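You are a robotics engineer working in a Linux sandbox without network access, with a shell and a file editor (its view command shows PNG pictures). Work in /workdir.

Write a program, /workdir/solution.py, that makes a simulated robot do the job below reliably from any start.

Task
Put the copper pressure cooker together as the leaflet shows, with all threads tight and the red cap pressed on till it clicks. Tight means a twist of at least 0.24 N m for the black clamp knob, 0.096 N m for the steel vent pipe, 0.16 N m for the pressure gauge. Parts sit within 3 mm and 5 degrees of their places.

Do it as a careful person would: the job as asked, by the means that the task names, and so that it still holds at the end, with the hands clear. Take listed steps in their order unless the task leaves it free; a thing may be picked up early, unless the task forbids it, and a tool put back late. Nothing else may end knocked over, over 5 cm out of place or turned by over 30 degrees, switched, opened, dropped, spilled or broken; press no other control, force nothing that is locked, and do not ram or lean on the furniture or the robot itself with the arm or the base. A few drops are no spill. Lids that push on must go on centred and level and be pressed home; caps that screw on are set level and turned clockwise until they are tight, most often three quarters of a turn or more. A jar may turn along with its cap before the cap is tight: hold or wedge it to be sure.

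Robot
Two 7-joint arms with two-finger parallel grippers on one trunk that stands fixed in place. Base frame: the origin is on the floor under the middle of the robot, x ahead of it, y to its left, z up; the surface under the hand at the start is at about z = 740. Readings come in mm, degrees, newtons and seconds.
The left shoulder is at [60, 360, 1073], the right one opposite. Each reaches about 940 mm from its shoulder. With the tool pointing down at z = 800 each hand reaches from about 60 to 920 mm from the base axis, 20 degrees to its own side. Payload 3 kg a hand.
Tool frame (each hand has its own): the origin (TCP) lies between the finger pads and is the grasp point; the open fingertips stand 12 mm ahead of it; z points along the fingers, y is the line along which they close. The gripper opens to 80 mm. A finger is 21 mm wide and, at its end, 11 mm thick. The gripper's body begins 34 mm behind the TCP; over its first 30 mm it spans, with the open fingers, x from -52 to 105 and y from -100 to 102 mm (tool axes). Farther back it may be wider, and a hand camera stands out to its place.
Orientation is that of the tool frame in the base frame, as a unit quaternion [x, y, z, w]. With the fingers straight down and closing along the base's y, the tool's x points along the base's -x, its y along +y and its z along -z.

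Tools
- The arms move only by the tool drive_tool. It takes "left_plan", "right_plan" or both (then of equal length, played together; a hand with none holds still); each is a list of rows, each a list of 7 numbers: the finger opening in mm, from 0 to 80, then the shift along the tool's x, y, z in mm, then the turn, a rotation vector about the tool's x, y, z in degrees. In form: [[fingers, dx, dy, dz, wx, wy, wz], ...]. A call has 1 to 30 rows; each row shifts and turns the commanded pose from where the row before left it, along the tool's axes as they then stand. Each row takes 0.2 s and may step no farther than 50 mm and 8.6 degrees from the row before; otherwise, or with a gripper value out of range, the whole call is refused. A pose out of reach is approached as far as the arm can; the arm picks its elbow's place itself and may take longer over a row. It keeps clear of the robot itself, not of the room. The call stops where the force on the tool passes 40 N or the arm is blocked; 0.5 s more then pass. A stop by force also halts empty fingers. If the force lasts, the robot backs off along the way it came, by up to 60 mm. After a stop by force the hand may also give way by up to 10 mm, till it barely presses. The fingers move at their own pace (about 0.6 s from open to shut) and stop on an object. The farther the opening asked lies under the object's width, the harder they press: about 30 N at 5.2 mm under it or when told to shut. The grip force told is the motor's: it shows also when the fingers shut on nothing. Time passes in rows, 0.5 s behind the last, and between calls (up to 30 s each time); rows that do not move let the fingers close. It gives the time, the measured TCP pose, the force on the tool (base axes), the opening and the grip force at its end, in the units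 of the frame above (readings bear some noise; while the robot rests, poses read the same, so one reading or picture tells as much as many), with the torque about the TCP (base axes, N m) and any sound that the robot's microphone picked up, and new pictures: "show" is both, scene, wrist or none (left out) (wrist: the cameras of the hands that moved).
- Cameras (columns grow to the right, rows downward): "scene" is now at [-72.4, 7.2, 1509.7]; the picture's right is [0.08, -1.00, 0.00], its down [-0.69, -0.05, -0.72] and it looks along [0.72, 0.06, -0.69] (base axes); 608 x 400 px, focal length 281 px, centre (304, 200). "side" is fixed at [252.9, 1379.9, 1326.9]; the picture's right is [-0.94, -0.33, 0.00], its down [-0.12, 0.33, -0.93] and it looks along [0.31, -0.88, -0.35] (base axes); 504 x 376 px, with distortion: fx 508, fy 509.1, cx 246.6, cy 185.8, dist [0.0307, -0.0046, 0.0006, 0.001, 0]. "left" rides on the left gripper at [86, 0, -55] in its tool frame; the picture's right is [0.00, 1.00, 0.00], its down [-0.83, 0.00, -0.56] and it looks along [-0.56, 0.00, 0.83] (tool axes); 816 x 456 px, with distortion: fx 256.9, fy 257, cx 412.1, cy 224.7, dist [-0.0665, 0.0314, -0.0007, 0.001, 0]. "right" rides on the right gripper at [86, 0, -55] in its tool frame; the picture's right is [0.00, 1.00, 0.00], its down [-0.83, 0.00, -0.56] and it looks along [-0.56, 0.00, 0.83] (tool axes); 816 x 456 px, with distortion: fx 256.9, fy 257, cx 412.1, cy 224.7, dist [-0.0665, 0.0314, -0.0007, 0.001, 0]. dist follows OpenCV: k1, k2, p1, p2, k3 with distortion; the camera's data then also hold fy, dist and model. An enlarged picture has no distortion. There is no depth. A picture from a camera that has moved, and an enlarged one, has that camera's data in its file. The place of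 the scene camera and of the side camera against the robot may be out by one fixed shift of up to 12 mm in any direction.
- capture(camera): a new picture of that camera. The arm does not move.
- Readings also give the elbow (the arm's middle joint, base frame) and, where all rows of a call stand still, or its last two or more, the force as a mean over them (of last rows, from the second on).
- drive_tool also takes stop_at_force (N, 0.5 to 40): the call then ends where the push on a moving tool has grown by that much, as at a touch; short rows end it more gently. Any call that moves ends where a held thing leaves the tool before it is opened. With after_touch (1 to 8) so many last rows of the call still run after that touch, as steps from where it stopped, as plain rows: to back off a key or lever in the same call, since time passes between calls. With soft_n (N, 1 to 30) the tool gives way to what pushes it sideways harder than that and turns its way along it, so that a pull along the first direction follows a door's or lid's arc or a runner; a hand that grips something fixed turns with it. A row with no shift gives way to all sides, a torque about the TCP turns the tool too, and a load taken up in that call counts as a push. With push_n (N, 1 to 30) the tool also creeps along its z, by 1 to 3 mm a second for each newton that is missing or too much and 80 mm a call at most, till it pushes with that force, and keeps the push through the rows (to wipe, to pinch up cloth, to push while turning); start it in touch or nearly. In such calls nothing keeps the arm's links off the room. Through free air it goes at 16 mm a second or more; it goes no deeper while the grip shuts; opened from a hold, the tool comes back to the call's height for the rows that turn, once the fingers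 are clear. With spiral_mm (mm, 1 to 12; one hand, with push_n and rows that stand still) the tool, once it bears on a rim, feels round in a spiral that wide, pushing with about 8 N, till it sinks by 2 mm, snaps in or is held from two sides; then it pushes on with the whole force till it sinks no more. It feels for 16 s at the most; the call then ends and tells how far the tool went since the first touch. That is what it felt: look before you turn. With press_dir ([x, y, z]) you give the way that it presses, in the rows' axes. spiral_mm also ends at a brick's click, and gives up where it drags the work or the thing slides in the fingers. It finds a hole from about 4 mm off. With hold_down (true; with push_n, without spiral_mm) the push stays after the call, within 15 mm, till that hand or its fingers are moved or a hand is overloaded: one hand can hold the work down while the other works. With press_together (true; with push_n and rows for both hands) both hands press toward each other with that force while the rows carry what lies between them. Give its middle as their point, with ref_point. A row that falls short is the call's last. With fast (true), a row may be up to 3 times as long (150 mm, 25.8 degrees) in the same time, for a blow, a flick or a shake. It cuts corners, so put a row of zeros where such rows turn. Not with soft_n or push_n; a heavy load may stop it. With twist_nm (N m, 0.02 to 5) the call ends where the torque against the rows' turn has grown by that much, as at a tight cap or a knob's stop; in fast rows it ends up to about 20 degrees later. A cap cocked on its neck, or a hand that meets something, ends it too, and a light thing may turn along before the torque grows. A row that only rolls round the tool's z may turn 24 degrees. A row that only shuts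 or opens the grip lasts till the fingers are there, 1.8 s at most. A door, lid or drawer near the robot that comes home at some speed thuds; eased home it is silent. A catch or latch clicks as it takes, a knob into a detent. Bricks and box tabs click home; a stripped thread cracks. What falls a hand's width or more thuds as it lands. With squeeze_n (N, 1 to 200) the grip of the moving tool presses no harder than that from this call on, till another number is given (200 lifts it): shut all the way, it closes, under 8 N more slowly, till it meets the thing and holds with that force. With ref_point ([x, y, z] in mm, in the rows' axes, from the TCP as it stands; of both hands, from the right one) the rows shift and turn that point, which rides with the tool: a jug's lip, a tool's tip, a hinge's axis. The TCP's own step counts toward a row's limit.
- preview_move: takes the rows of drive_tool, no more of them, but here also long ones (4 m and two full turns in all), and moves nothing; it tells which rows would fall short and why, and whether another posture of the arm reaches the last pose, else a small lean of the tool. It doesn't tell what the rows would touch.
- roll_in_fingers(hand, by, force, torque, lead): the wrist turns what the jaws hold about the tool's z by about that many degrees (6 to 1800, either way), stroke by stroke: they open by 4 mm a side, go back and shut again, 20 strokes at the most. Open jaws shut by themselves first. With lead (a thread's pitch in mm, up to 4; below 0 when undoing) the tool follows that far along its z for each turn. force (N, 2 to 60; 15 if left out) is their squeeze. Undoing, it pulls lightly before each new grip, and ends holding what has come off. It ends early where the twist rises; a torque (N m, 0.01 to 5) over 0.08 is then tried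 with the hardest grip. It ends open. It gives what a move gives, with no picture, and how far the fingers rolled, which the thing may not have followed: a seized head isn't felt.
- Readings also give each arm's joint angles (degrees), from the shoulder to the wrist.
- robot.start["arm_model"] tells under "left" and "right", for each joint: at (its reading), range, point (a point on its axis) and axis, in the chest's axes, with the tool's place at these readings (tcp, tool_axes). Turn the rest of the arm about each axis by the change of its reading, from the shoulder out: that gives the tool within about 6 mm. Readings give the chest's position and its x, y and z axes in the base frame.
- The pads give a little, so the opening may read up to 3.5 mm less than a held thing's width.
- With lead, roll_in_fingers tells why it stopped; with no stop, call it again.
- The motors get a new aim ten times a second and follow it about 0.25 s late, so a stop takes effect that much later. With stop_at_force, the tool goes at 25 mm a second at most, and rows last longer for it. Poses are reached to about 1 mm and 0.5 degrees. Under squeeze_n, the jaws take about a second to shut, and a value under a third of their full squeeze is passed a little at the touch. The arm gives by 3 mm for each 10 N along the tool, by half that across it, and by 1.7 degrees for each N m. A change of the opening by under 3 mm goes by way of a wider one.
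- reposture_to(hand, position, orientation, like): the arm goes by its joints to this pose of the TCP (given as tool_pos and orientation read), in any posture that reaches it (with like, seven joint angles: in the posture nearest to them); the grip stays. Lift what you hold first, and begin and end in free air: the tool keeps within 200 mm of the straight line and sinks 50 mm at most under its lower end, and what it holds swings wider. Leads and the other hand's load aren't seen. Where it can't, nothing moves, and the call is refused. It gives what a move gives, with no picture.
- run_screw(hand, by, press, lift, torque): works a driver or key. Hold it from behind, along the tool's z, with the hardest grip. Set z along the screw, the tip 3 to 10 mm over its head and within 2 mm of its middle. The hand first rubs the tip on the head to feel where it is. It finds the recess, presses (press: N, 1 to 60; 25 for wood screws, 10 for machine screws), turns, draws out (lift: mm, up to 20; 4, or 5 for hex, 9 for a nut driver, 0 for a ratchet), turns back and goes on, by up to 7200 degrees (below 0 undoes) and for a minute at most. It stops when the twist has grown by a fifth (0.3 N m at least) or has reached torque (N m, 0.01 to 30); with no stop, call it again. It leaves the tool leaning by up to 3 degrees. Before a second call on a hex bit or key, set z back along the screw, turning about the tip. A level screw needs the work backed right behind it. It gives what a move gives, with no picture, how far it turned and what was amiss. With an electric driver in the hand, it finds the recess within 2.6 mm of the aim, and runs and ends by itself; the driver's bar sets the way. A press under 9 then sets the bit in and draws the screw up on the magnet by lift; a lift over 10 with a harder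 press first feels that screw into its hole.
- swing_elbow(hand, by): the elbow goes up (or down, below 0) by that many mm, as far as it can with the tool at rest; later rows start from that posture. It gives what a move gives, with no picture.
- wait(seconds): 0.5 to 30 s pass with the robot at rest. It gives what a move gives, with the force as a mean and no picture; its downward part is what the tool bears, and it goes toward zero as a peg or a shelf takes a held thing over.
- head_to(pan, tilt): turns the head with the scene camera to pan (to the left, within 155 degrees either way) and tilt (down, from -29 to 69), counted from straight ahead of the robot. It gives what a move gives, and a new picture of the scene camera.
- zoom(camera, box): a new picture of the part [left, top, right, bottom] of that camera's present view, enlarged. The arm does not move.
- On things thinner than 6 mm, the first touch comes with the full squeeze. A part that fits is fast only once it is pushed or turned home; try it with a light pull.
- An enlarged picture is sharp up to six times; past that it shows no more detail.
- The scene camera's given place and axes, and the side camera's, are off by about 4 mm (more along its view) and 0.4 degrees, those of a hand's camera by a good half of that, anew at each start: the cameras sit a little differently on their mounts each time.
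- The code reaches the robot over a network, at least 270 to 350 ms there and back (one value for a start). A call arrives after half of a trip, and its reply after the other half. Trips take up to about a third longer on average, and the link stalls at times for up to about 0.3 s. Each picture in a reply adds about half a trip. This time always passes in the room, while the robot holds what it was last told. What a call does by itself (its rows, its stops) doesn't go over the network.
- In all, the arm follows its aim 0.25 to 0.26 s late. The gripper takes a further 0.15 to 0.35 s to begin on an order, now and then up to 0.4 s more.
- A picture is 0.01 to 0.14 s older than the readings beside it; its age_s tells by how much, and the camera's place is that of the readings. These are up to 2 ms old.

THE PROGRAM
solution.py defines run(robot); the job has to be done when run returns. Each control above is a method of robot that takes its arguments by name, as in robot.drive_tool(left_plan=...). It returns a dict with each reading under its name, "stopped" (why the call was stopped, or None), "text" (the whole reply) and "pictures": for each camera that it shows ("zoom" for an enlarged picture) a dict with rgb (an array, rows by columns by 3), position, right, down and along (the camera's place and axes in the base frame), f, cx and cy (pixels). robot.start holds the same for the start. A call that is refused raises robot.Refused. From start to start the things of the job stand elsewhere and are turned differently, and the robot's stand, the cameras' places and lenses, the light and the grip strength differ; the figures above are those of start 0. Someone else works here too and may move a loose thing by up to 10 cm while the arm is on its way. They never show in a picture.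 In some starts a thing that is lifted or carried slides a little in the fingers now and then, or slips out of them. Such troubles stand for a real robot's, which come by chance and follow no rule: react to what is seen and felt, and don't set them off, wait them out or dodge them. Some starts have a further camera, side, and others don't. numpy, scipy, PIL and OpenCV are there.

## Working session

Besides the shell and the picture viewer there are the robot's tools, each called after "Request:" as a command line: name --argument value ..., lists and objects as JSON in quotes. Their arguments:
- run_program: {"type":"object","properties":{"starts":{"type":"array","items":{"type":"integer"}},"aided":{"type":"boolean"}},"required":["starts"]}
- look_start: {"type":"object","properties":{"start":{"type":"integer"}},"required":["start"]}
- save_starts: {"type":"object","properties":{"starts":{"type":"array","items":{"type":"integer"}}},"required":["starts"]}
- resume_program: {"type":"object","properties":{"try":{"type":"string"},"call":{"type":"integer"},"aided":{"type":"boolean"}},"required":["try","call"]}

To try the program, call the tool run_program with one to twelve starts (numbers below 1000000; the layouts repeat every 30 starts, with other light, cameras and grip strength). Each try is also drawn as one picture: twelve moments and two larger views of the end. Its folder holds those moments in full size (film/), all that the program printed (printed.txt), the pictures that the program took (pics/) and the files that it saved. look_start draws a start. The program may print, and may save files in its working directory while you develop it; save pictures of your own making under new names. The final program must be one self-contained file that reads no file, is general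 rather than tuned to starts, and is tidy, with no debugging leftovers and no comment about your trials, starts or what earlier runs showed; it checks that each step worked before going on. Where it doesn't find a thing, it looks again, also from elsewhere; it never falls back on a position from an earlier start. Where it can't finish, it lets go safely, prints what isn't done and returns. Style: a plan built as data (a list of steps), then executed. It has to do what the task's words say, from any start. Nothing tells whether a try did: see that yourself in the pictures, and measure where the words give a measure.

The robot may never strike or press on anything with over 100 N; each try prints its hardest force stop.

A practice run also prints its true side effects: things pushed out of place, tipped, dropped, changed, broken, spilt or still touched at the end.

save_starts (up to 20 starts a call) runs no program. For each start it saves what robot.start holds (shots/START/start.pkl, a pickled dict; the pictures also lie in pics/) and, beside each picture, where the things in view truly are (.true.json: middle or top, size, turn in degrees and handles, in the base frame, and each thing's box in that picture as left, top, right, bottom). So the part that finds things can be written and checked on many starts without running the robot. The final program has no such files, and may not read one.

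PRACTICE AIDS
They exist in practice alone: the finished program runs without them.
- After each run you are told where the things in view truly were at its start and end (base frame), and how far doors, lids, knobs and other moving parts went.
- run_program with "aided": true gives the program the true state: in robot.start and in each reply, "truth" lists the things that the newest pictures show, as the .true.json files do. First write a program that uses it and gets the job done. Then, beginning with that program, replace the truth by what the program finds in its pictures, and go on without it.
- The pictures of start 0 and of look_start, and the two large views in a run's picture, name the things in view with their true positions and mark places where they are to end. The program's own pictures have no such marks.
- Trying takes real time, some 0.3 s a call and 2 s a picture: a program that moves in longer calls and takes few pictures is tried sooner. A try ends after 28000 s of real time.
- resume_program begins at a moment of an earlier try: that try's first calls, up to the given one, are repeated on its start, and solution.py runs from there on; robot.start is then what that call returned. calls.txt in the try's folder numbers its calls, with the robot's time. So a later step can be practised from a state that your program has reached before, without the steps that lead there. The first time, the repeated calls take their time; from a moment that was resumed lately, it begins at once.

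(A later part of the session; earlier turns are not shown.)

```bash
cd /workdir; cat src/k_fitter.py src/l_plan.py
```

```text
# ---------------------------------------------------------------------------------------------
# Handling the parts
# ---------------------------------------------------------------------------------------------

OFF_CENTRE, OFF_POST, OFF_HEIGHT, OFF_ANGLE = 2.4, 4.5, 2.8, 4.5
GENTLE, CAREFUL = 4.0, 8.0
FIRST_TURN, TRIAL_STEP = 119, 4
STIRS = (1.0, 1.8, 2.6, 1.5)


class Fitter:
    """The steps of the job. Each raises Trouble if it did not work, and can then be begun again."""

    def __init__(self, cell):
        self.cell, self.scout, self.planner = cell, Scout(cell), Planner(cell)
        self.origin, self.grip, self.faults = None, None, []

    def approach(self, part, move, hand):
        """Brings the hand down to a pose at a part, following the part as it is seen; gives the pose reached."""
        cell, arm, self.grip = self.cell, move.arm, move.grip
        cell.use(arm)
        cell.travel(arm, raised(hand, 110))
        views = []
        for height in (45, 12):
            views.append(self.scout.look_at(part))
            hand = self.renew(part, views) @ hand
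            arm.opening = move.grip.opening
            if arm.move(raised(hand, height), 5, stop_at_force=CAREFUL)["stopped"]:
                raise Trouble(f"the hand met something over the {part.name}")
        arm.settle(raised(hand, 12))
        touched = arm.lower(12, 2, CAREFUL)
        if place_of(arm.pose)[2] > hand[2, 3] + (3 if touched else 5):
            raise Trouble(f"the hand met something beside the {part.name}")
        if not touched:
            arm.settle(hand)
        return hand

    def renew(self, part, views, may_tilt=True):
        """Takes a part's pose from new views and gives the motion from the old one."""
        try:
            pose = self.scout.track(part, views, may_tilt)
        except Trouble:
            if part.small and not part.base:
                part.lose()
            raise
        motion = part.motion(part.pose, pose)
        self.cell.relocate(part, pose)
        return motion

    def renew_base(self, base, part, views):
        """Takes the pose of the thing that a part goes on from new views."""
        landmark = self.cell.landmark(base)
        self.renew(base if landmark is part else landmark, views, may_tilt=False)
        if landmark not in (base, part):
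            base.pose = fit(base.shape, base.pose, views, SNUG, 2, self.cell.scenery([base]))[0]

    def shut(self, part, squeeze):
        arm = self.cell.arm
        arm.set_fingers(SHUT, squeeze_n=squeeze)
        if not max(self.grip.width - 6, 0.8) < arm.width < self.grip.width + 2.5:
            raise Trouble(f"the fingers shut to {arm.width:.0f} mm on the {part.name}")

    def take(self, part, move):
        cell, arm = self.cell, move.arm
        self.approach(part, move, move.stances[0].hand)
        self.shut(part, FULL_SQUEEZE)
        part.pose = turn(Z * move.grip.skew, place_of(arm.pose)) @ part.pose
        cell.load, cell.hold, self.origin = part, inverse(arm.pose) @ part.pose, part.pose
        if arm.move(raised(arm.aim, 30), 5, stop_at_force=15)["stopped"]:
            self.let_go()
            part.lose()
            raise Trouble(f"the {part.name} does not come up")
        self.scout.check_hold()
        clear = cell.way_up(arm)
        if flat_distance(place_of(clear), place_of(arm.aim)) > 1 and arm.move(clear, 5, stop_at_force=CAREFUL)["stopped"]:
            raise Trouble(f"the {part.name} does not come out from under the pot")

    def let_go(self):
        """Opens the fingers a little and draws them up."""
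        cell, arm = self.cell, self.cell.arm
        if cell.load:
            cell.load.pose, cell.load = arm.pose @ cell.hold, None
        arm.set_fingers(max(arm.width + 2 * GRIP_GAP * (arm.opening == SHUT), arm.opening))
        arm.follow(arm.within_reach(arm.line(raised(arm.aim, 60), 10)))

    def put_down(self, move):
        """Sets the load down on the table, at the end of a move."""
        cell, arm, part = self.cell, self.cell.arm, self.cell.load
        pose, stance = move.stations[1].pose, move.stances[1]

        def hand(height):
            return part.motion(stance.hand @ cell.hold, raised(pose, stance.drop + height)) @ stance.hand

        cell.travel(arm, hand(25))
        self.scout.check_hold()
        arm.move(hand(12), 5, stop_at_force=CAREFUL)
        arm.lower(12 if stance.drop else 18, 1.5, GENTLE)
        self.let_go()
        if part.small:
            place = part.middle * [1, 1, 0] + Z * TABLE
            part.lose()
            self.scout.identify(place, [part])
            if part.pose is None:
                raise Trouble(f"the {part.name} is not where it was put down")

    def fetch(self, part, targets):
        """Takes a part up with a grip in which it can go to one of the targets, and gives that move."""
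        for other in self.planner.in_the_way(part):
            self.put_aside(other)
        for _ in range(4):
            move = self.planner.first_move(part, targets)
            self.take(part, move)
            if move.stations[1] in targets:
                return move
            self.put_down(move)
        raise Trouble(f"the {part.name} can't be brought into a grip that suits")

    def put_aside(self, part):
        self.put_down(self.fetch(part, self.planner.stopovers(part, 0)))

    def slide(self, move):
        """Slides the closed cooker over the table by the handle of its lid."""
        cell, arm, lid = self.cell, move.arm, self.cell.parts["lid"]
        if not arm:
            raise Trouble("no hand can slide the cooker back")
        goal, start = place_of(move.stations[1].pose), self.approach(lid, move, move.stances[0].hand)
        self.shut(lid, FULL_SQUEEZE)
        arm.move(shift((goal - place_of(lid.pose)) * [1, 1, 0]) @ arm.aim, 3, stop_at_force=25)
        cell.relocate(lid, shift((place_of(arm.pose) - place_of(start)) * [1, 1, 0]) @ lid.pose)
        self.let_go()
        self.renew_base(lid.base, None, self.scout.look_round(lid, also_wide=True))
        if flat_distance(place_of(lid.pose), goal) > 12:
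            raise Trouble("the cooker did not slide all the way")

    def bring_out(self, part):
        """If a part lies close under the cooker: slides the cooker aside, puts the part in the open and slides the cooker back."""
        cell, aside = self.cell, self.planner.slide_away_from(part)
        if aside:
            cell.vacated = cell.parts["lid"].pose if cell.vacated is None else cell.vacated
            self.slide(aside)
        if cell.vacated is not None:
            if flat_distance(part.middle, place_of(cell.vacated)) < 170:
                self.put_aside(part)
            self.slide(self.planner.slide_to(cell.vacated))
            cell.vacated = None

    def set_on(self, part, seat, stance):
        """Lowers the load onto its seat, lined up with the base as the camera sees both."""
        cell, arm, base = self.cell, self.cell.arm, self.cell.parts[seat.base]
        rest = (seat.rest or seat.place[2]) + stance.drop
        play = np.clip((seat.entry - rest) / 2, 1.8, 3.0 + stance.drop / 6)

        def hand(height):
            return part.motion(stance.hand @ cell.hold, seat.pose(base, height)) @ stance.hand

        def excess():
            return (inverse(base.pose) @ arm.pose @ cell.hold)[2, 3] - rest

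        def sink():
            touched = arm.lower(excess() + 6 * (not stance.drop), np.clip(excess() / 25, 1, 2), GENTLE)
            if touched and seat.rest and not seat.thread:
                arm.hold_still(10, push_n=10, press_dir=arm.down)
            return touched

        for _ in range(2):
            cell.travel(arm, hand(seat.entry + 50))
            views = []
            for height in (18, 4):
                if not seat.blind:
                    margin = (-part.radius - 12, part.radius + 12)
                    views += [self.scout.look(carry(seat.pose(base, seat.entry), lattice(margin, margin, (-15, 3)))), self.scout.look()]
                    self.renew_base(base, part, views)
                self.scout.check_hold()
                if arm.move(hand(seat.entry + height), 5, stop_at_force=CAREFUL)["stopped"]:
                    raise Trouble(f"the {part.name} met something over its place")
            arm.settle(hand(seat.entry + 4), 0.4)
            if seat.roomy:
                if arm.lower(excess() - 4, 2, GENTLE):
                    arm.move(raised(arm.aim, 3))
                arm.settle(hand(rest + excess()), 0.4)
            if not sink():
                if not stance.drop:
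                    raise Trouble(f"the {part.name} finds nothing to rest on")
                return arm.settle(hand(rest), 0.4)
            if seat.thread:
                arm.wind(min(stance.stroke, FIRST_TURN), place_of(arm.pose @ cell.hold), push_n=5, press_dir=arm.down)
            for radius in STIRS:
                if excess() >= play:
                    arm.stir(radius, 0.7, place_of(arm.pose @ cell.hold))
                    sink()
            if excess() < play or arm.move(raised(arm.aim, seat.entry + 45 - rest - excess()), 3, stop_at_force=CAREFUL)["stopped"]:
                return
        raise Trouble(f"the {part.name} does not go down onto its seat")

    def fault(self, part, height=None):
        """Tells how a part is off its seat, if it is. One that is not yet home may stand as high as that, and a little aslant."""
        base, home = self.cell.parts[part.seat.base], part.seat.place[2]
        level = np.clip((inverse(base.pose) @ part.pose)[2, 3], home, height or home)
        motion = part.motion(part.pose, part.seat.pose(base, level))
        miss, angle = carry(motion, part.middle) - part.middle, np.linalg.norm(turn_of(motion))
        off_centre = flat_distance(miss, 0) > (OFF_CENTRE if part.seat.roomy else OFF_POST)
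        if off_centre or abs(miss[2]) > OFF_HEIGHT or angle > (2 * OFF_ANGLE if height else OFF_ANGLE):
            return f"the {part.name} is {np.linalg.norm(miss):.1f} mm and {angle:.1f} degrees off its place"

    def inspect(self, part, height=None):
        """Checks from two sides that a part sits at its seat."""
        views = self.scout.look_round(part, also_wide=True)
        self.renew_base(part.base, part, views)
        try:
            part.pose = self.scout.track(part, views)
        except Trouble:
            part.lose()
            raise
        if self.fault(part, height):
            raise Misplaced(self.fault(part, height))

    def mount(self, part, seat):
        """Puts a part on its seat, unless it is there already."""
        cell, base, part.seat = self.cell, self.cell.parts[seat.base], seat
        if not part.base:
            twins = [other for other in cell.standing_parts() if other.shape is part.shape and not other.base]
            nearest = min(twins, key=lambda twin: flat_distance(twin.middle, place_of(seat.pose(base))))
            part.pose, nearest.pose = nearest.pose, part.pose
        if not part.base and self.fault(part, seat.rest):
            self.bring_out(part)
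            if seat.blind:
                self.renew_base(base, part, self.scout.look_round(base, also_wide=True))
            target = Station(cell, part, seat.pose(base, seat.rest), seat.drop, 3.0 if seat.thread else 0.0)
            stance = self.fetch(part, [target]).stances[1]
            self.set_on(part, seat, stance)
            self.let_go()
            part.pose = part.motion(part.pose, seat.pose(base, seat.rest)) @ part.pose
            part.turned = min(stance.stroke, FIRST_TURN)
        part.base = base
        try:
            self.inspect(part, seat.rest)
        except Misplaced as fault:
            if self.planner.cheapest(part.grips, [Station(cell, part, part.pose)]).arm:
                part.base = None
                raise
            self.faults.append(f"{fault}, where the fingers can't get at it")

    def screw(self, part, short_by=0):
        """Turns a part down its thread till it is tight, or only till it is so many degrees short of its seat.

        It is run down in so light a grip that the fingers slip before the thread comes to harm. Then the
        torque is tried in a grip that slips a little above the goal, and in a harder one if that slips too soon.
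        """
        thread, seat = part.seat.thread, part.seat
        goal = 1.2 * thread.torque + 0.035
        light, firm = max(0.7 * goal / thread.friction, 8), 1.15 * goal / thread.friction
        move = self.planner.visit(part, part.grips, seat.pose(part.base), stroke_cost=16)
        arm, stance = move.arm, move.stances[0]
        start = self.approach(part, move, part.motion(move.stations[0].pose, levelled(part.pose)) @ stance.hand)
        start = inverse(part.pose) @ start

        def height():
            return part.pose[2, 3] - seat.pose(part.base)[2, 3]

        def go_back(angle):
            arm.set_fingers(move.grip.opening)
            arm.wind(-angle, place_of(part.pose))
            arm.settle(part.pose @ start, 0.9)

        def run_down(total):
            for angle in np.diff(steps_up_to(total, total / (stance.stroke - 1)), prepend=0):
                lead = np.clip(height(), 0, thread.pitch * angle / 360)
                self.shut(part, light)
                arm.follow([raised(arm.aim, -max(lead, 0.5))])
                arm.wind(angle, place_of(part.pose))
                part.turned, part.pose = part.turned + angle, raised(part.pose, -lead)
                go_back(angle)

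        part.turned = min(part.turned, thread.turn - 360 * (height() - 1.8) / thread.pitch)
        if part.turned < thread.turn - short_by:
            run_down(thread.turn - short_by - part.turned + 20)
        if short_by:
            self.let_go()
            return self.inspect(part, seat.place[2] + thread.pitch * short_by / 360)
        for _ in range(8):
            self.shut(part, firm)
            turned, torque = self.try_torque(part, goal)
            if torque >= goal:
                self.let_go()
                return self.inspect(part)
            go_back(turned)
            if torque < 0.5 * goal:
                run_down(200)
            else:
                firm *= 1.18
        raise Trouble(f"the {part.name} does not get tight")

    def try_torque(self, part, goal):
        """Turns in small steps till the torque reaches the goal or stays low.

        Gives the turn, and the highest mean of two readings in a row.
        """
        arm, torques, highest = self.cell.arm, [], 0.0
        while len(torques) < SHORTEST_STROKE // TRIAL_STEP and highest < goal and (len(torques) < 5 or highest > 0.3 * goal):
            arm.follow([turn(-Z * TRIAL_STEP, place_of(part.pose)) @ arm.aim])
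            torques.append(arm.torque_about(place_of(part.pose)))
            highest = max(highest, sum(torques[-2:]) / 2)
        return TRIAL_STEP * len(torques), highest

    def press(self, part, forces):
        """Presses a part home with the shut fingers, harder each time, till it has clicked."""
        move = self.planner.visit(part, fingertips_over(Z * (part.shape.box[1, 2] + 4)), part.pose)
        arm = move.arm
        hand = self.approach(part, move, move.stances[0].hand)
        for force in forces:
            arm.lower(14, 1, GENTLE)
            arm.hold_still(10, push_n=force, press_dir=arm.down)
            arm.move(hand, 3)
            if [sound for sound in self.cell.link.sounds if sound in ("snap", "pop")][-1:] == ["snap"]:
                self.let_go()
                part.pose = part.motion(part.pose, part.seat.pose(part.base)) @ part.pose
                return self.inspect(part)
        raise Trouble(f"the {part.name} has not clicked")

    def recover(self):
        """Frees the hand after some trouble, and takes back its load unless that is stuck. The last grip falls out of favour."""
        cell, arm, part = self.cell, self.cell.arm, self.cell.load
        if not arm:
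            return
        if self.grip:
            self.grip.cost += 1.5
        if part and arm.width > 1.5 and not arm.follow(arm.within_reach(arm.line(raised(arm.aim, 30), 5)), stop_at_force=15)["stopped"]:
            cell.travel(arm, raised(self.origin @ inverse(cell.hold), 40))
            arm.lower(50, 2, GENTLE)
        self.let_go()
        if part:
            part.lose()


# ---------------------------------------------------------------------------------------------
# The job
# ---------------------------------------------------------------------------------------------

ATTEMPTS = 6
KNOB_THREAD = Thread(pitch=1.25, turn=2200, torque=0.24, friction=0.016)
PIPE_THREAD = Thread(pitch=1.0, turn=1080, torque=0.096, friction=0.008)
GAUGE_THREAD = Thread(pitch=1.5, turn=1080, torque=0.16, friction=0.0175)

PLAN = [
    ("mount", "trivet", Seat("pot", (0, 0, 4.7), entry=93.75, drop=58, roomy=True)),
    ("mount", "insert", Seat("pot", (0, 0, 21.3), entry=93.75, drop=8, roomy=True)),
    ("mount", "ring", Seat("pot", (0, 0, 89.8), entry=93.75, drop=4)),
    ("mount", "lid", Seat("pot", (0, 0, 94), entry=113, blind=True)),
    ("mount", "first knob", Seat("pot", (*STUDS[0], 104.7), entry=120, rest=113.4, thread=KNOB_THREAD)),
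    ("screw", "first knob", 350),
    ("mount", "second knob", Seat("pot", (*STUDS[1], 104.7), entry=120, rest=113.4, thread=KNOB_THREAD)),
    ("screw", "second knob", 200),
    ("screw", "first knob"),
    ("screw", "second knob"),
    ("screw", "first knob"),
    ("mount", "vent pipe", Seat("lid", (*PIPE_POST, 19.9), entry=27.9, rest=23, thread=PIPE_THREAD)),
    ("screw", "vent pipe"),
    ("mount", "cap", Seat("lid", (*CAP_POST, 20.4), entry=27.3, rest=22)),
    ("press", "cap", (17, 21, 25)),
    ("mount", "gauge", Seat("lid", (*GAUGE_POST, 19.9), entry=28.7, rest=24.6, thread=GAUGE_THREAD)),
    ("screw", "gauge"),
    ("mount", "weight", Seat("lid", (*PIPE_POST, 37.4), entry=51.3)),
]


def run(robot):
    cell = Cell(robot)
    fitter, steps = Fitter(cell), list(PLAN)
    failures = 0
    while steps and failures < ATTEMPTS:
        action, name, *settings = steps[0]
        try:
            if failures:
                fitter.recover()
            if failures or not fitter.scout.surveys:
                fitter.scout.survey()
            part = cell.parts[name]
            if action != "mount" and not part.base:
                fitter.mount(part, part.seat)
            getattr(fitter, action)(part, *settings)
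            steps, failures = steps[1:], 0
        except Trouble as trouble:
            failures += 1
            print(f"{action} {name}: {trouble}.")
    if steps or fitter.faults:
        print("Not done:", "; ".join(fitter.faults + [f"{action} {name}" for action, name, *_ in steps]))
    if steps:
        with contextlib.suppress(Trouble):
            fitter.recover()
    for arm in sorted(cell.arms, key=lambda arm: arm is not cell.arm):
        with contextlib.suppress(Trouble):
            cell.park(arm)
```

```bash
cd /workdir; cat src/j_planner.py src/g_cell.py src/f_parts.py
```

```text
# ---------------------------------------------------------------------------------------------
# Choosing the hand and the grip
# ---------------------------------------------------------------------------------------------

RELAY_COST, TOPPLING = 8.0, 105
SHORTEST_STROKE, LONGEST_STROKE = 45, 240


@dataclass
class Stance:
    """A pose of the hand at a part: how far the part still has to fall, and how far the hand can turn it from there."""
    cost: float
    hand: np.ndarray = None
    drop: float = 0.0
    stroke: float = 0.0


class Station:
    """A pose at which a part is taken, put down or turned. Short strokes add up to stroke_cost."""

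    def __init__(self, cell, part, pose, drop=0.0, stroke_cost=0.0):
        self.cell, self.part, self.pose, self.stroke_cost = cell, part, pose, stroke_cost
        self.drops, self.stances = np.arange(0, drop + 1, 2.0), {}

    def stance(self, arm, grip):
        """The best way for that hand to be here with that grip."""
        if (arm, grip) not in self.stances:
            cell, part = self.cell, self.part
            poses = self.pose @ part.turns @ turn(Z * grip.skew * (self.pose is part.pose), place_of(grip.pose))
            hands = np.array([raised(poses @ grip.pose, drop) for drop in self.drops])
            with cell.supposing(part, self.pose):
                costs = cell.pose_costs(arm, hands.reshape(-1, 4, 4), part, grip).reshape(hands.shape[:2])
            if grip.skew and np.isfinite(costs).any():
                costs[:, cell.room(raised(poses, 4), part.points, [part]) < LEAST_ROOM] = np.inf
            strokes, going = np.zeros(costs.shape), np.isfinite(costs)
            if self.stroke_cost:
                for steps in range(1, LONGEST_STROKE // TURN_STEP + 1):
                    going &= np.isfinite(np.roll(costs, steps, axis=1))
                    strokes += TURN_STEP * going
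                costs = costs + np.where(strokes >= SHORTEST_STROKE, self.stroke_cost * SHORTEST_STROKE / strokes.clip(1), np.inf)
            costs = costs + self.drops[:, None] * (0.67 + min(flat_distance(place_of(grip.pose), 0), 20) / 20)
            best = np.unravel_index(costs.argmin(), costs.shape)
            self.stances[arm, grip] = Stance(costs[best], hands[best], self.drops[best[0]], strokes[best])
        return self.stances[arm, grip]


@dataclass
class Move:
    """One hand's visit to some stations, all with the same grip."""
    cost: float
    arm: Arm = None
    grip: Grip = None
    stations: tuple = ()

    @property
    def stances(self):
        return [station.stance(self.arm, self.grip) for station in self.stations]


class Planner:
    """Finds the moves that take a part to where it belongs."""

    def __init__(self, cell):
        self.cell = cell

    def cheapest(self, grips, stations, limit=np.inf):
        """The best move over these stations that costs less than the limit; its cost is infinite if there is none."""
        best = Move(np.inf)
        for grip, arm in itertools.product(sorted(grips, key=lambda grip: grip.cost), self.cell.arms):
            cost = grip.cost + 0.2 * (arm is not self.cell.arm)
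            for station in stations:
                if cost < limit:
                    cost += station.stance(arm, grip).cost
            if cost < limit:
                best, limit = Move(cost, arm, grip, stations), cost
        return best

    def free_place(self, part, arms, reach):
        """The place on the table with the most room for a part, within so much reach of these arms."""
        cell = self.cell
        places = lattice(np.arange(450, 950, 12), np.arange(-600, 600, 12), [TABLE])
        taken = [carry(other.pose, other.points) for other in cell.standing_parts([part])]
        if cell.vacated is not None:
            taken.append(carry(cell.vacated, cell.parts["lid"].points))
        to_things = cKDTree(np.concatenate(taken)[:, :2]).query(places[:, :2])[0]
        room = np.minimum(to_things, -polygon_distance(cell.table_top.corners, places[:, :2]) - 15) - part.radius
        distance = np.max([flat_distance(places, arm.kinematics.shoulder) for arm in arms], axis=0)
        merit = room.clip(None, 70) - 2 * (distance - reach).clip(0) - flat_distance(places, part.middle) / 50
        return places[np.where(room > 12, merit, -np.inf).argmax()] if room.max() > 12 else None

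    def stopovers(self, part, tilt):
        """Stations on free places of the table, with the part upright or on its side."""
        cell = self.cell
        places = [self.free_place(part, arms, 620 if tilt else 760) for arms in (cell.arms[:1], cell.arms[1:], cell.arms)]
        yaws = range(0, 360, 90) if tilt else [heading(part.pose[:3, 0])]
        return [Station(cell, part, part.resting(place, tilt, yaw), drop=14 * part.small)
                for place in places if place is not None for yaw in yaws]

    def first_move(self, part, targets):
        """The first move of the cheapest route to one of the targets. A part may be put down and gripped anew on the way.

        If there is no such route, it is a move that brings the part into the open: one that tips it over
        if it is upside down, or else one that takes it askew.
        """
        source = Station(self.cell, part, part.pose)
        best, limit, least = None, np.inf, min(self.cheapest(part.grips, [target]).cost for target in targets)
        for tilts in [(), (0,), (90,), (90, 0)] if part.small and tilt_of(part.pose) > 45 else [(), (0,)]:
            if limit <= least + RELAY_COST * len(tilts):
                break
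            for route in itertools.product([source], *[self.stopovers(part, tilt) for tilt in tilts], targets):
                cost, moves = RELAY_COST * len(tilts), []
                for leg in zip(route, route[1:]):
                    if cost < limit:
                        moves.append(self.cheapest(part.grips, leg, limit - cost))
                        cost += moves[-1].cost
                if cost < limit:
                    best, limit = moves[0], cost
        for grips, tilt in [(part.grips, TOPPLING), (part.grips, 180)] if part.small and tilt_of(part.pose) > 120 else [(askew(part.grips), 0)]:
            for stopover in self.stopovers(part, tilt) if best is None else ():
                move = self.cheapest(grips, (source, stopover), limit)
                best, limit = (move, move.cost) if move.arm else (best, limit)
        if best is None:
            part.lose()
            raise Trouble(f"no hand can move the {part.name} from where it is")
        return best

    def visit(self, part, grips, pose, stroke_cost=0.0):
        """The best way to work on a part at a pose."""
        move = self.cheapest(grips, [Station(self.cell, part, pose, stroke_cost=stroke_cost)])
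        if move.arm is None:
            raise Trouble(f"no hand can get at the {part.name}")
        return move

    def slide_to(self, pose):
        """The move that slides the closed cooker by its lid, till the lid has that pose."""
        lid = self.cell.parts["lid"]
        return self.cheapest(lid.grips, [Station(self.cell, lid, lid.pose), Station(self.cell, lid, pose)])

    def slide_away_from(self, part):
        """The move that slides the closed cooker aside, if a part lies too close under it to be gripped well."""
        cell, pot, lid = self.cell, self.cell.parts["pot"], self.cell.parts["lid"]

        def gap(offset):
            return flat_distance(carry(pot.pose, pot.points) + offset, part.middle).min()

        if not lid.base or gap(0) > 45 or part.middle[2] > TABLE + 50 or self.cheapest(part.grips, [Station(cell, part, part.pose)], 5).arm:
            return None
        assembly = [other for other in cell.standing_parts() if other.root is pot]
        for offset in sorted((length * toward(way) for length in (35, 55, 75) for way in range(0, 360, 30)), key=gap, reverse=True):
            way = [shift(offset * share + Z * 5) @ pot.pose for share in (0.5, 1)]
            if gap(offset) > gap(0) + 20 and cell.room(way, pot.points, assembly).min() > 4:
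                move = self.slide_to(shift(offset) @ lid.pose)
                if move.arm and move.cost < 8:
                    return move
        return None

    def in_the_way(self, part):
        """The loose things that would be caught if this part were lifted."""
        lifted = np.array([raised(part.pose, height) for height in (4, 8, 14, 22, 32)])
        return [other for other in self.cell.standing_parts([part]) if other.grips and not other.base
                and part.shape.distance(carry(inverse(lifted) @ other.pose, other.points).reshape(-1, 3), 3).min() < 1.5
                and other.middle[2] > part.lowest(part.pose) + 4 and other.radius < part.radius]


# ---------------------------------------------------------------------------------------------
# The work place: what stands where, and ways for the hands that keep clear of it
# ---------------------------------------------------------------------------------------------

TABLE = 740.0
LEAST_ROOM, TRAVEL_ROOM = 1.2, 20.0
FOLDED = 25.0


def strain(slack):
    """The cost of working so near the arm's limits."""
    return np.where(slack >= LEAST_SLACK, (18 - slack).clip(0) / 2.5, np.inf)


class Cell:
    """The two hands and the things on the table.

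    One hand works at a time, and may hold a part. While the cooker is slid aside, the pose of its lid is kept as vacated.
    """

    def __init__(self, robot):
        self.link = Link(robot)
        self.arms = [Arm(self.link, name) for name in ("left", "right")]
        self.cameras = {arm: Camera(arm) for arm in self.arms}
        self.parts = kit()
        self.table_top = self.arm = self.load = self.hold = self.vacated = None

    def standing_parts(self, but=()):
        return [part for part in self.parts.values() if part.pose is not None and part not in (*but, self.load)]

    def scenery(self, but=()):
        """Shapes and poses of all that may hide something."""
        return [(part.shape, part.pose) for part in self.standing_parts(but)]

    def landmark(self, part):
        """What shows best where a part is: the lid, for the pot that it covers."""
        lid = self.parts["lid"]
        return lid if lid.base is part else part

    def relocate(self, part, pose):
        """Notes a part's new pose. All that is assembled with it has slid along."""
        slide = standing(place_of(pose) * [1, 1, 0]) @ standing(-place_of(part.pose) * [1, 1, 0])
        if part.period > 90:
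            slide = turn(Z * turn_of(pose @ inverse(part.pose))[2], place_of(pose)) @ slide
        for other in self.standing_parts([part]):
            if other.root is part.root:
                other.pose = slide @ other.pose
        part.pose = pose

    @contextlib.contextmanager
    def supposing(self, part, pose):
        """Lets a part count as being at another pose for a while, a large one with all that is assembled with it."""
        actual = {other: other.pose for other in self.parts.values()}
        if not part.small:
            self.relocate(part, pose)
        part.pose = pose
        yield
        for other in actual:
            other.pose = actual[other]

    def clearance(self, clouds, but, within):
        """For each cloud of points, how near it comes to the table or to a part."""
        least = np.minimum(clouds[..., 2].min(axis=1) - TABLE, within)
        lows, highs = (np.array([end(clouds[..., i]) for i in range(3)]) for end in (np.min, np.max))
        for part in self.standing_parts(but):
            corners = carry(part.pose, lattice(*part.shape.box.T))
            low, high = corners.min(axis=0) - within, corners.max(axis=0) + within
            if (lows < high).all() and (highs > low).all():
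                near = clouds[..., 2] < high[2]
                near[near] = ((clouds[near] > low) & (clouds[near] < high)).all(axis=-1)
                np.minimum.at(least, np.nonzero(near)[0], part.shape.distance(carry(inverse(part.pose), clouds[near]), within))
        return least

    def room(self, poses, points, but=(), within=8.0):
        """For each pose, the clearance of the points that it carries."""
        poses = np.reshape(poses, (-1, 4, 4))
        return np.concatenate([self.clearance(carry(poses[i:i + 60], points), but, within) for i in range(0, len(poses), 60)])

    def forearm_room(self, arm, joints):
        return self.clearance(arm.kinematics.forearm(joints), (), FOREARM_RADIUS + 2 * TRAVEL_ROOM) - FOREARM_RADIUS

    def bulk(self, arm):
        """Points of a hand and of what it holds, in the tool's frame."""
        points = [HAND_POINTS, finger_points(max(arm.width, arm.opening))]
        if self.load and arm is self.arm:
            points.append(carry(self.hold, self.load.points))
        return np.concatenate(points)

    def way_up(self, arm):
        """The nearest pose, level with the hand, from which it can go straight up with its load."""
        bulk = self.bulk(arm)
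        for offset in sorted(lattice(spread(60, 15), spread(60, 15), [0]), key=np.linalg.norm):
            way = [offset / 2, *(offset + Z * height for height in range(0, 120, 8))]
            if self.room([shift(step) @ arm.aim for step in way], bulk).min() > LEAST_ROOM:
                return shift(offset) @ arm.aim
        return arm.aim

    def travel(self, arm, target):
        """Goes to the target, high enough on the way to clear all things.

        The elbow is raised before the arm folds up, where it would else swing out into the room.
        """
        target = arm.within_reach([target])[0]
        straight, bulk = np.array([arm.aim, *arm.arc(arm.aim, target)]), self.bulk(arm)
        for level in straight[:, 2, 3].min() + np.arange(0, 300, 12):
            way = straight.copy()
            way[:, 2, 3] = np.maximum(way[:, 2, 3], level)
            if (self.room(way, bulk, within=TRAVEL_ROOM).min() >= TRAVEL_ROOM
                    and self.forearm_room(arm, arm.kinematics.solve(way)[0]).min() >= TRAVEL_ROOM):
                break
        rows = []
        for pose in [*arm.within_reach(way), target]:
            rows += arm.line(pose, 45 if rows and pose is not target else 25, rows[-1] if rows else None)
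        folding = np.argmax(np.r_[arm.kinematics.solve(rows)[0][:, 1] < FOLDED, True])
        for stretch in (rows[:folding], rows[folding:]):
            if stretch:
                arm.raise_elbow()
                if arm.follow(stretch + stretch[-1:])["stopped"]:
                    raise Trouble(f"the {arm.name} hand was stopped on its way")

    def park(self, arm):
        home = hand_pose((430, arm.side * 450, TABLE + 280))
        if np.linalg.norm(place_of(inverse(home) @ arm.aim)) > 10:
            self.travel(arm, home)

    def use(self, arm):
        """Parks the other hand and opens this one."""
        for other in self.arms:
            if other is not arm:
                self.park(other)
        self.arm, arm.opening = arm, OPEN

    def pose_costs(self, arm, poses, part, grip):
        """How awkward it is to come down to each of these hand poses and shut on a part; infinite where it can't be done."""
        costs = np.where((tilt_of(poses) > 100) & (np.abs(poses[:, 2, 1]) < 0.4), 0.0, np.inf)
        points = np.concatenate([HAND_POINTS, finger_points(grip.opening)])
        costs[(poses[:, 2] @ np.c_[points, np.ones(len(points))].T).min(axis=1) < TABLE + LEAST_ROOM] = np.inf
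        fine = np.isfinite(costs)
        if fine.any():
            joints, slack = arm.kinematics.solve(np.concatenate([poses[fine], raised(poses[fine], 70)]))
            joints = joints[:fine.sum()]
            slack = np.minimum(slack.reshape(2, -1).min(axis=0), self.forearm_room(arm, joints) / 2)
            costs[fine] = strain(slack) + np.abs(joints[:, 6] - arm.kinematics.limits[6].mean()) / 200
        for height, bulk, but in [(0, finger_points(grip.width), [part])] + [(height, points, []) for height in (0, 15, 35, 60)]:
            fine = np.isfinite(costs)
            if fine.any():
                room = self.room(raised(poses[fine], height), bulk, but)
                costs[fine] += np.where(room >= LEAST_ROOM, (4 - room).clip(0) / 3, np.inf)
        return costs

    def viewpoints(self, part, count=2):
        """An arm, and poses of its hand from which the camera sees a part from different sides."""
        yaws, leans, heights = lattice(np.arange(-180, 180, 30), (0, 15, 35), (95, 150)).T
        points = carry(part.pose, part.points[::max(len(part.points) // 40, 1)])
        poses = np.array([hand_pose(part.middle + Z * (height + part.shape.size / 10) - toward(yaw) * (20 + 1.5 * lean), yaw, lean)
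                          for yaw, lean, height in zip(yaws, leans, heights)])
        awkwardness = leans / 15 + heights / 50
        awkwardness[self.room(poses, np.r_[HAND_POINTS, finger_points(OPEN)], within=TRAVEL_ROOM) < TRAVEL_ROOM] = np.inf
        for i in np.flatnonzero(np.isfinite(awkwardness)):
            awkwardness[i] += 10 * np.mean(~self.cameras[self.arms[0]].view_from(poses[i]).sees(points, self.scenery([part])))
        best = (np.inf, None, [])
        for arm in self.arms:
            slack = arm.slack(np.concatenate([poses, raised(poses, 50)])).reshape(2, -1).min(axis=0)
            costs = awkwardness + strain(slack) + np.abs(wrap(yaws - arm.kinematics.twist(arm.aim))) / 300
            total, chosen = 3.0 * (arm is not self.arm), []
            for _ in range(count):
                i = costs.argmin()
                total, chosen = total + costs[i], chosen + [poses[i]]
                costs = costs + (75 - np.abs(wrap(yaws - yaws[i]))).clip(0) / 10
            best = min(best, (total, arm, chosen), key=lambda option: option[0])
        if best[1] is None:
            raise Trouble(f"no hand can get a look at the {part.name}")
        return best[1:]


# ---------------------------------------------------------------------------------------------
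# The parts. Each has its origin in the middle of its foot; the pot's handles and the lid's ears lie along x.
# ---------------------------------------------------------------------------------------------

STUDS = [(-110.0, 0.0), (110.0, 0.0)]
PIPE_POST, CAP_POST, GAUGE_POST = (-43.45, -30.45), (43.45, -30.45), (0.0, 53.0)
TURN_STEP = 15
GRIP_GAP = 4.5
SMALL_LEANS = (0, 8, -8, 16, -16, 25, -25, 35, -35, 45, -45)
ALL_LEANS = (*SMALL_LEANS, *range(55, 170, 10), *range(-55, -170, -10), 180)


def hexagon(radius, at):
    return toward(np.arange(30.0, 390, 60))[:, :2] * radius + at


def post(radius, bottom, top, at):
    return Lathe([(0, bottom), (radius, bottom), (radius, top - 1), (radius - 1, top), (0, top)], at=at)


def lobes():
    angles = np.arange(0.0, 360, 10)
    return toward(angles)[:, :2] * (16.6 - 1.28 * np.cos(np.radians(6 * angles)))[:, None]


POT = Shape(
    Lathe([(0, 0), (76, 0), (77.7, 1), (77.7, 86), (90.5, 86), (90.5, 93.75), (87.4, 93.75), (87.4, 89.7),
           (76.25, 89.7), (76.25, 6.1), (74, 4), (0, 4)], creases=(5, 6, 7, 8, 9)),
    *[block((0.71 * x, 1.14 * x), (-23.3, 23.3), (73.4, 83.9), creases=False) for x, _ in STUDS],
    *[post(3.97, 83, 120, at) for at in STUDS])
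TRIVET = Shape(block((-66.9, 66.9), (-1.35, 1.35), (0, 15.4)), block((-1.35, 1.35), (-66.9, 66.9), (0, 15.3)))
INSERT = Shape(Lathe([(0, 0), (70.9, 0), (71.7, 36), (70.1, 36), (69.3, 4.8), (3.95, 3), (3.95, 49), (9.85, 49),
                      (9.85, 61.3), (0, 61.3)], creases=(3, 4, 8)))
RING = Shape(Lathe([(76.4, 0), (85.5, 0), (85.5, 9.8), (76.4, 9.8)], creases=(2, 3)))
LID = Shape(
    Lathe([(0, 0), (74, 0), (74, 6.9), (89.1, 6.9), (89.1, 10.7), (76.9, 10.7), (71.4, 17), (50, 18), (0, 18)], (4, 5)),
    Lathe([(0, 17), (13.8, 17), (13.8, 20.8), (6.75, 20.8), (6.75, 34.2), (12.7, 34.2), (15.7, 36.6), (15.7, 45.3),
           (13.3, 48.8), (0, 48.8)]),
    *[Lathe([(4.9, 7), (14.65, 7), (14.65, 10.6), (4.9, 10.6)], (2, 3), at) for at in STUDS],
    Prism(hexagon(7.8, PIPE_POST), 16, 19.35), post(2.55, 17, 27.9, PIPE_POST),
    Prism(hexagon(8.9, GAUGE_POST), 16, 19.45), post(4.7, 17, 28.7, GAUGE_POST),
    cylinder(10.9, 16, 19.5, CAP_POST, creases=(2,)), post(5.95, 17, 27.3, CAP_POST),
    unseen=[block((0.78 * x, 0.93 * x), (-12, 12), (6.6, 11.1)) for x, _ in STUDS])
KNOB = Shape(Prism(lobes(), 9.5, 17, creases=False), Prism(0.88 * lobes(), 7.8, 18.4),
             Lathe([(4.2, 0), (9.6, 0), (9.6, 10.5), (9.8, 11.5), (9.8, 18.55), (4.2, 18.55)], creases=(0, 1, 4, 5)))
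PIPE = Shape(Lathe([(0, 8), (2.8, 8), (2.8, 0), (9.9, 0), (9.9, 11.2), (3.55, 11.2), (3.55, 30), (2.45, 31.85), (0, 31.85)],
                   creases=(2, 3, 4, 5)))
CAP = Shape(Lathe([(0, 7), (6.2, 7), (6.2, 0), (10.3, 0), (10.3, 13.25), (6.1, 15.2), (0, 16)], creases=(2, 3, 4)))
GAUGE = Shape(Lathe([(0, 9), (5, 9), (5, 0), (9.3, 0), (9.3, 9.9), (5.7, 12.45), (5.7, 33.55), (18.95, 33.55), (18.95, 45.05),
                     (16.85, 45.9), (0, 45.9)], creases=(2, 3, 4, 5, 7, 8, 9)))
WEIGHT = Shape(Lathe([(0, 13.8), (4, 13.8), (5.3, 0), (13.2, 0), (13.2, 14.5), (13.2, 20.4), (5.7, 22.7), (5.7, 25.15),
                      (0, 25.6)], creases=(2, 3, 4, 5, 6, 7)))
BOARD = Shape(block((-155, 155), (-26, 26), (0, 7.6)), *[cylinder(2.25, 7, 13.3, (x, 0)) for x in range(-125, 150, 50)])
LEAFLET = Shape(block((0, 6), (-208, 208), (0, 4)),
                unseen=[block((6 + z / 2, 170), (-208, 208), (z, z + 30)) for z in range(0, 270, 30)])
SMALL_THING = Shape(cylinder(24, 0, 46))

RED, BRASS, BLUE, BLACK, STEEL = (4.35, 1.8, 0.35), (4.4, 0.6, 1.7), (4.7, -0.9, -0.6), (4.1, 0.1, 0.2), (4.8, 0.1, 0.2)
TONE_SCATTER = (0.5, 0.5, 0.6)


@dataclass(eq=False)
class Grip:
    """A pose of the hand in a part's frame, the width between the pads, and how little it is liked.

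    A thin wall may be taken askew; the part then swings into line as the fingers shut.
    """
    pose: np.ndarray
    width: float
    cost: float
    skew: float = 0.0

    @property
    def opening(self):
        return self.width + 2 * GRIP_GAP + 0.8 * abs(self.skew) if self.width else SHUT


def grips(places, width, yaws=(0,), leans=SMALL_LEANS, shallows=(0,), cost=0.0):
    """Grips with the pads at one of the places, the first of which is the best, or held back by one of the shallows."""
    return [Grip(hand_pose(place, yaw, lean) @ shift(0, 0, -PAD_MIDDLE - shallow), width, cost + rank + min(abs(lean), 90) / 8 + shallow / 4)
            for rank, place in enumerate(places) for yaw in yaws for lean in leans for shallow in shallows]


def askew(straight):
    return [Grip(grip.pose, grip.width, grip.cost + abs(skew) / 10, skew)
            for grip in straight if grip.width < 5 for skew in (-45, -30, -15, 15, 30, 45)]


def fingertips_over(place):
    """Poses of the shut hand with the lowest edge of its fingertips at a place."""
    return [Grip(hand_pose(place, 0, lean) @ shift(-10.5 * np.sign(lean), 0, -12), SHUT, abs(lean) / 2) for lean in SMALL_LEANS]


@dataclass(eq=False)
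class Part:
    """A thing on the table.

    It looks the same after each turn by its period. A large one is searched for by its edges at one
    level; a small one may also lie on its side, at one of the given tilts. Its marks have its tone.
    Once mounted, it has a seat on another part, its base, and may have been turned down a thread.
    While it is lost, it has no pose but a last one.
    """
    name: str
    shape: Shape
    period: float
    grips: list = ()
    level: float = None
    lying: tuple = ()
    tone: tuple = None
    marks: np.ndarray = None
    pose: np.ndarray = None
    last: np.ndarray = None
    base: "Part" = None
    seat: "Seat" = None
    turned: float = 0.0

    def __post_init__(self):
        self.points = self.shape.surface(np.clip(self.shape.size / 40, 2.5, 12))
        self.marks = self.points if self.marks is None else self.marks
        self.round = self.period < 90
        self.turns = np.array([turn(Z * angle) for angle in np.arange(0, 360, TURN_STEP if self.round else self.period)])
        self.radius = flat_distance(self.points, 0).max()

    @property
    def middle(self):
        return carry(self.pose, self.shape.middle)

    @property
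    def root(self):
        return self.base.root if self.base else self

    @property
    def small(self):
        return self.level is None

    def lose(self):
        self.last = self.last if self.pose is None else self.pose
        self.pose = self.base = None

    def lowest(self, pose):
        return carry(pose, self.points)[:, 2].min()

    def slanted(self, pose, tilts, step, yaws=(0,)):
        """Poses that are tilted every way, each with its lowest point as high as in the given one."""
        poses = [turn(tilt * toward(way) + Z * yaw, carry(pose, self.shape.middle)) @ levelled(pose)
                 for tilt in tilts for way in range(0, 360, step if tilt else 360) for yaw in yaws]
        return [raised(other, self.lowest(pose) - self.lowest(other)) for other in poses]

    def resting(self, place, tilt=0.0, yaw=0.0):
        """The pose with its middle over a place and its lowest point at that height."""
        pose = turn(Z * yaw) @ turn(Y * tilt)
        foot = carry(pose, self.shape.middle * Z) * [1, 1, 0] + Z * self.lowest(pose)
        return shift(place - foot) @ pose

    def motion(self, start, goal):
        """The least motion that takes it from one pose to another, or to one that is just as good."""
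        here, there = carry(start, self.shape.middle * Z), carry(goal, self.shape.middle * Z)
        motion = shift(there - here) @ swing(axis_of(start), axis_of(goal), here)
        spin = 0.0 if self.round else wrap(heading((inverse(goal) @ motion @ start)[:3, 0]), self.period)
        return turn(-spin * axis_of(goal), there) @ motion


@dataclass
class Thread:
    """Pitch, the turn down to the seat, the least torque, and the torque that 1 N of squeeze passes on."""
    pitch: float
    turn: float
    torque: float
    friction: float


@dataclass
class Seat:
    """The place of a part's foot in the frame of its base.

    Coming down, the foot may first meet the base at the entry height. Merely set on, it rests at the
    rest height. Where the hand can't follow it down, it is let go from no more than the drop.
    At a blind seat, the part hides its base from the camera on the way down. A roomy one does not centre it.
    """
    base: str
    place: tuple
    entry: float
    rest: float = None
    drop: float = 0.0
    thread: Thread = None
    blind: bool = False
    roomy: bool = False

    def pose(self, base, height=None):
        return base.pose @ shift(*self.place[:2], self.place[2] if height is None else height)


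def kit():
    """The things on the table, by name."""

    def round_grips(heights, width):
        return grips(np.outer(heights, Z), width, leans=ALL_LEANS, shallows=(0, 4.5))

    collar = toward(np.arange(0.0, 360, 20)) * 8.5 + [*CAP_POST, 19.5]
    parts = [
        Part("pot", POT, 180, level=89),
        Part("ring", RING, TURN_STEP, grips([(0, 81, 12.5)], 9, yaws=(0, 180)), level=9.8, tone=BLUE),
        Part("lid", LID, 360, grips([(0, 0, 41)], 31.4, range(0, 360, TURN_STEP)), level=12, tone=RED, marks=collar),
        Part("insert", INSERT, TURN_STEP, grips([(0, 0, 55)], 19.7) + grips([(-3, 0, 55)], 19.7, leans=(35, 45), shallows=(4.5,))
             + grips([(0, 70.7, 31)], 4.5, yaws=(0, 180), leans=(25, 35, 40), cost=4), level=36, tone=STEEL),
        Part("trivet", TRIVET, 90, grips([(0, 0, 13.5)], 25, yaws=(45,), leans=SMALL_LEANS[:5], shallows=(5.8,))
             + grips([(16, 0, 19.5), (-16, 0, 19.5), (-45, 0, 19.5), (-58, 0, 19.5)], 3.5, cost=3), level=15.4),
        Part("board", BOARD, 180, level=7.6),
        Part("leaflet", LEAFLET, 360, level=2),
        *[Part(name, KNOB, 60, round_grips((16, 13, 9), 35.8), lying=(90, 49), tone=BLACK) for name in ("first knob", "second knob")],
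        Part("vent pipe", PIPE, TURN_STEP, round_grips((11, 6), 19.8), lying=(90, 108), tone=STEEL),
        Part("cap", CAP, TURN_STEP, round_grips((11.5, 7, 4), 20.6), lying=(90,), tone=RED),
        Part("gauge", GAUGE, TURN_STEP, round_grips((39.5, 36.5), 37.9) + round_grips((6,), 18.6), lying=(74, 90), tone=STEEL),
        Part("weight", WEIGHT, TURN_STEP, round_grips((14, 10), 26.4), lying=(90,), tone=BRASS)]
    return {part.name: part for part in parts}
```

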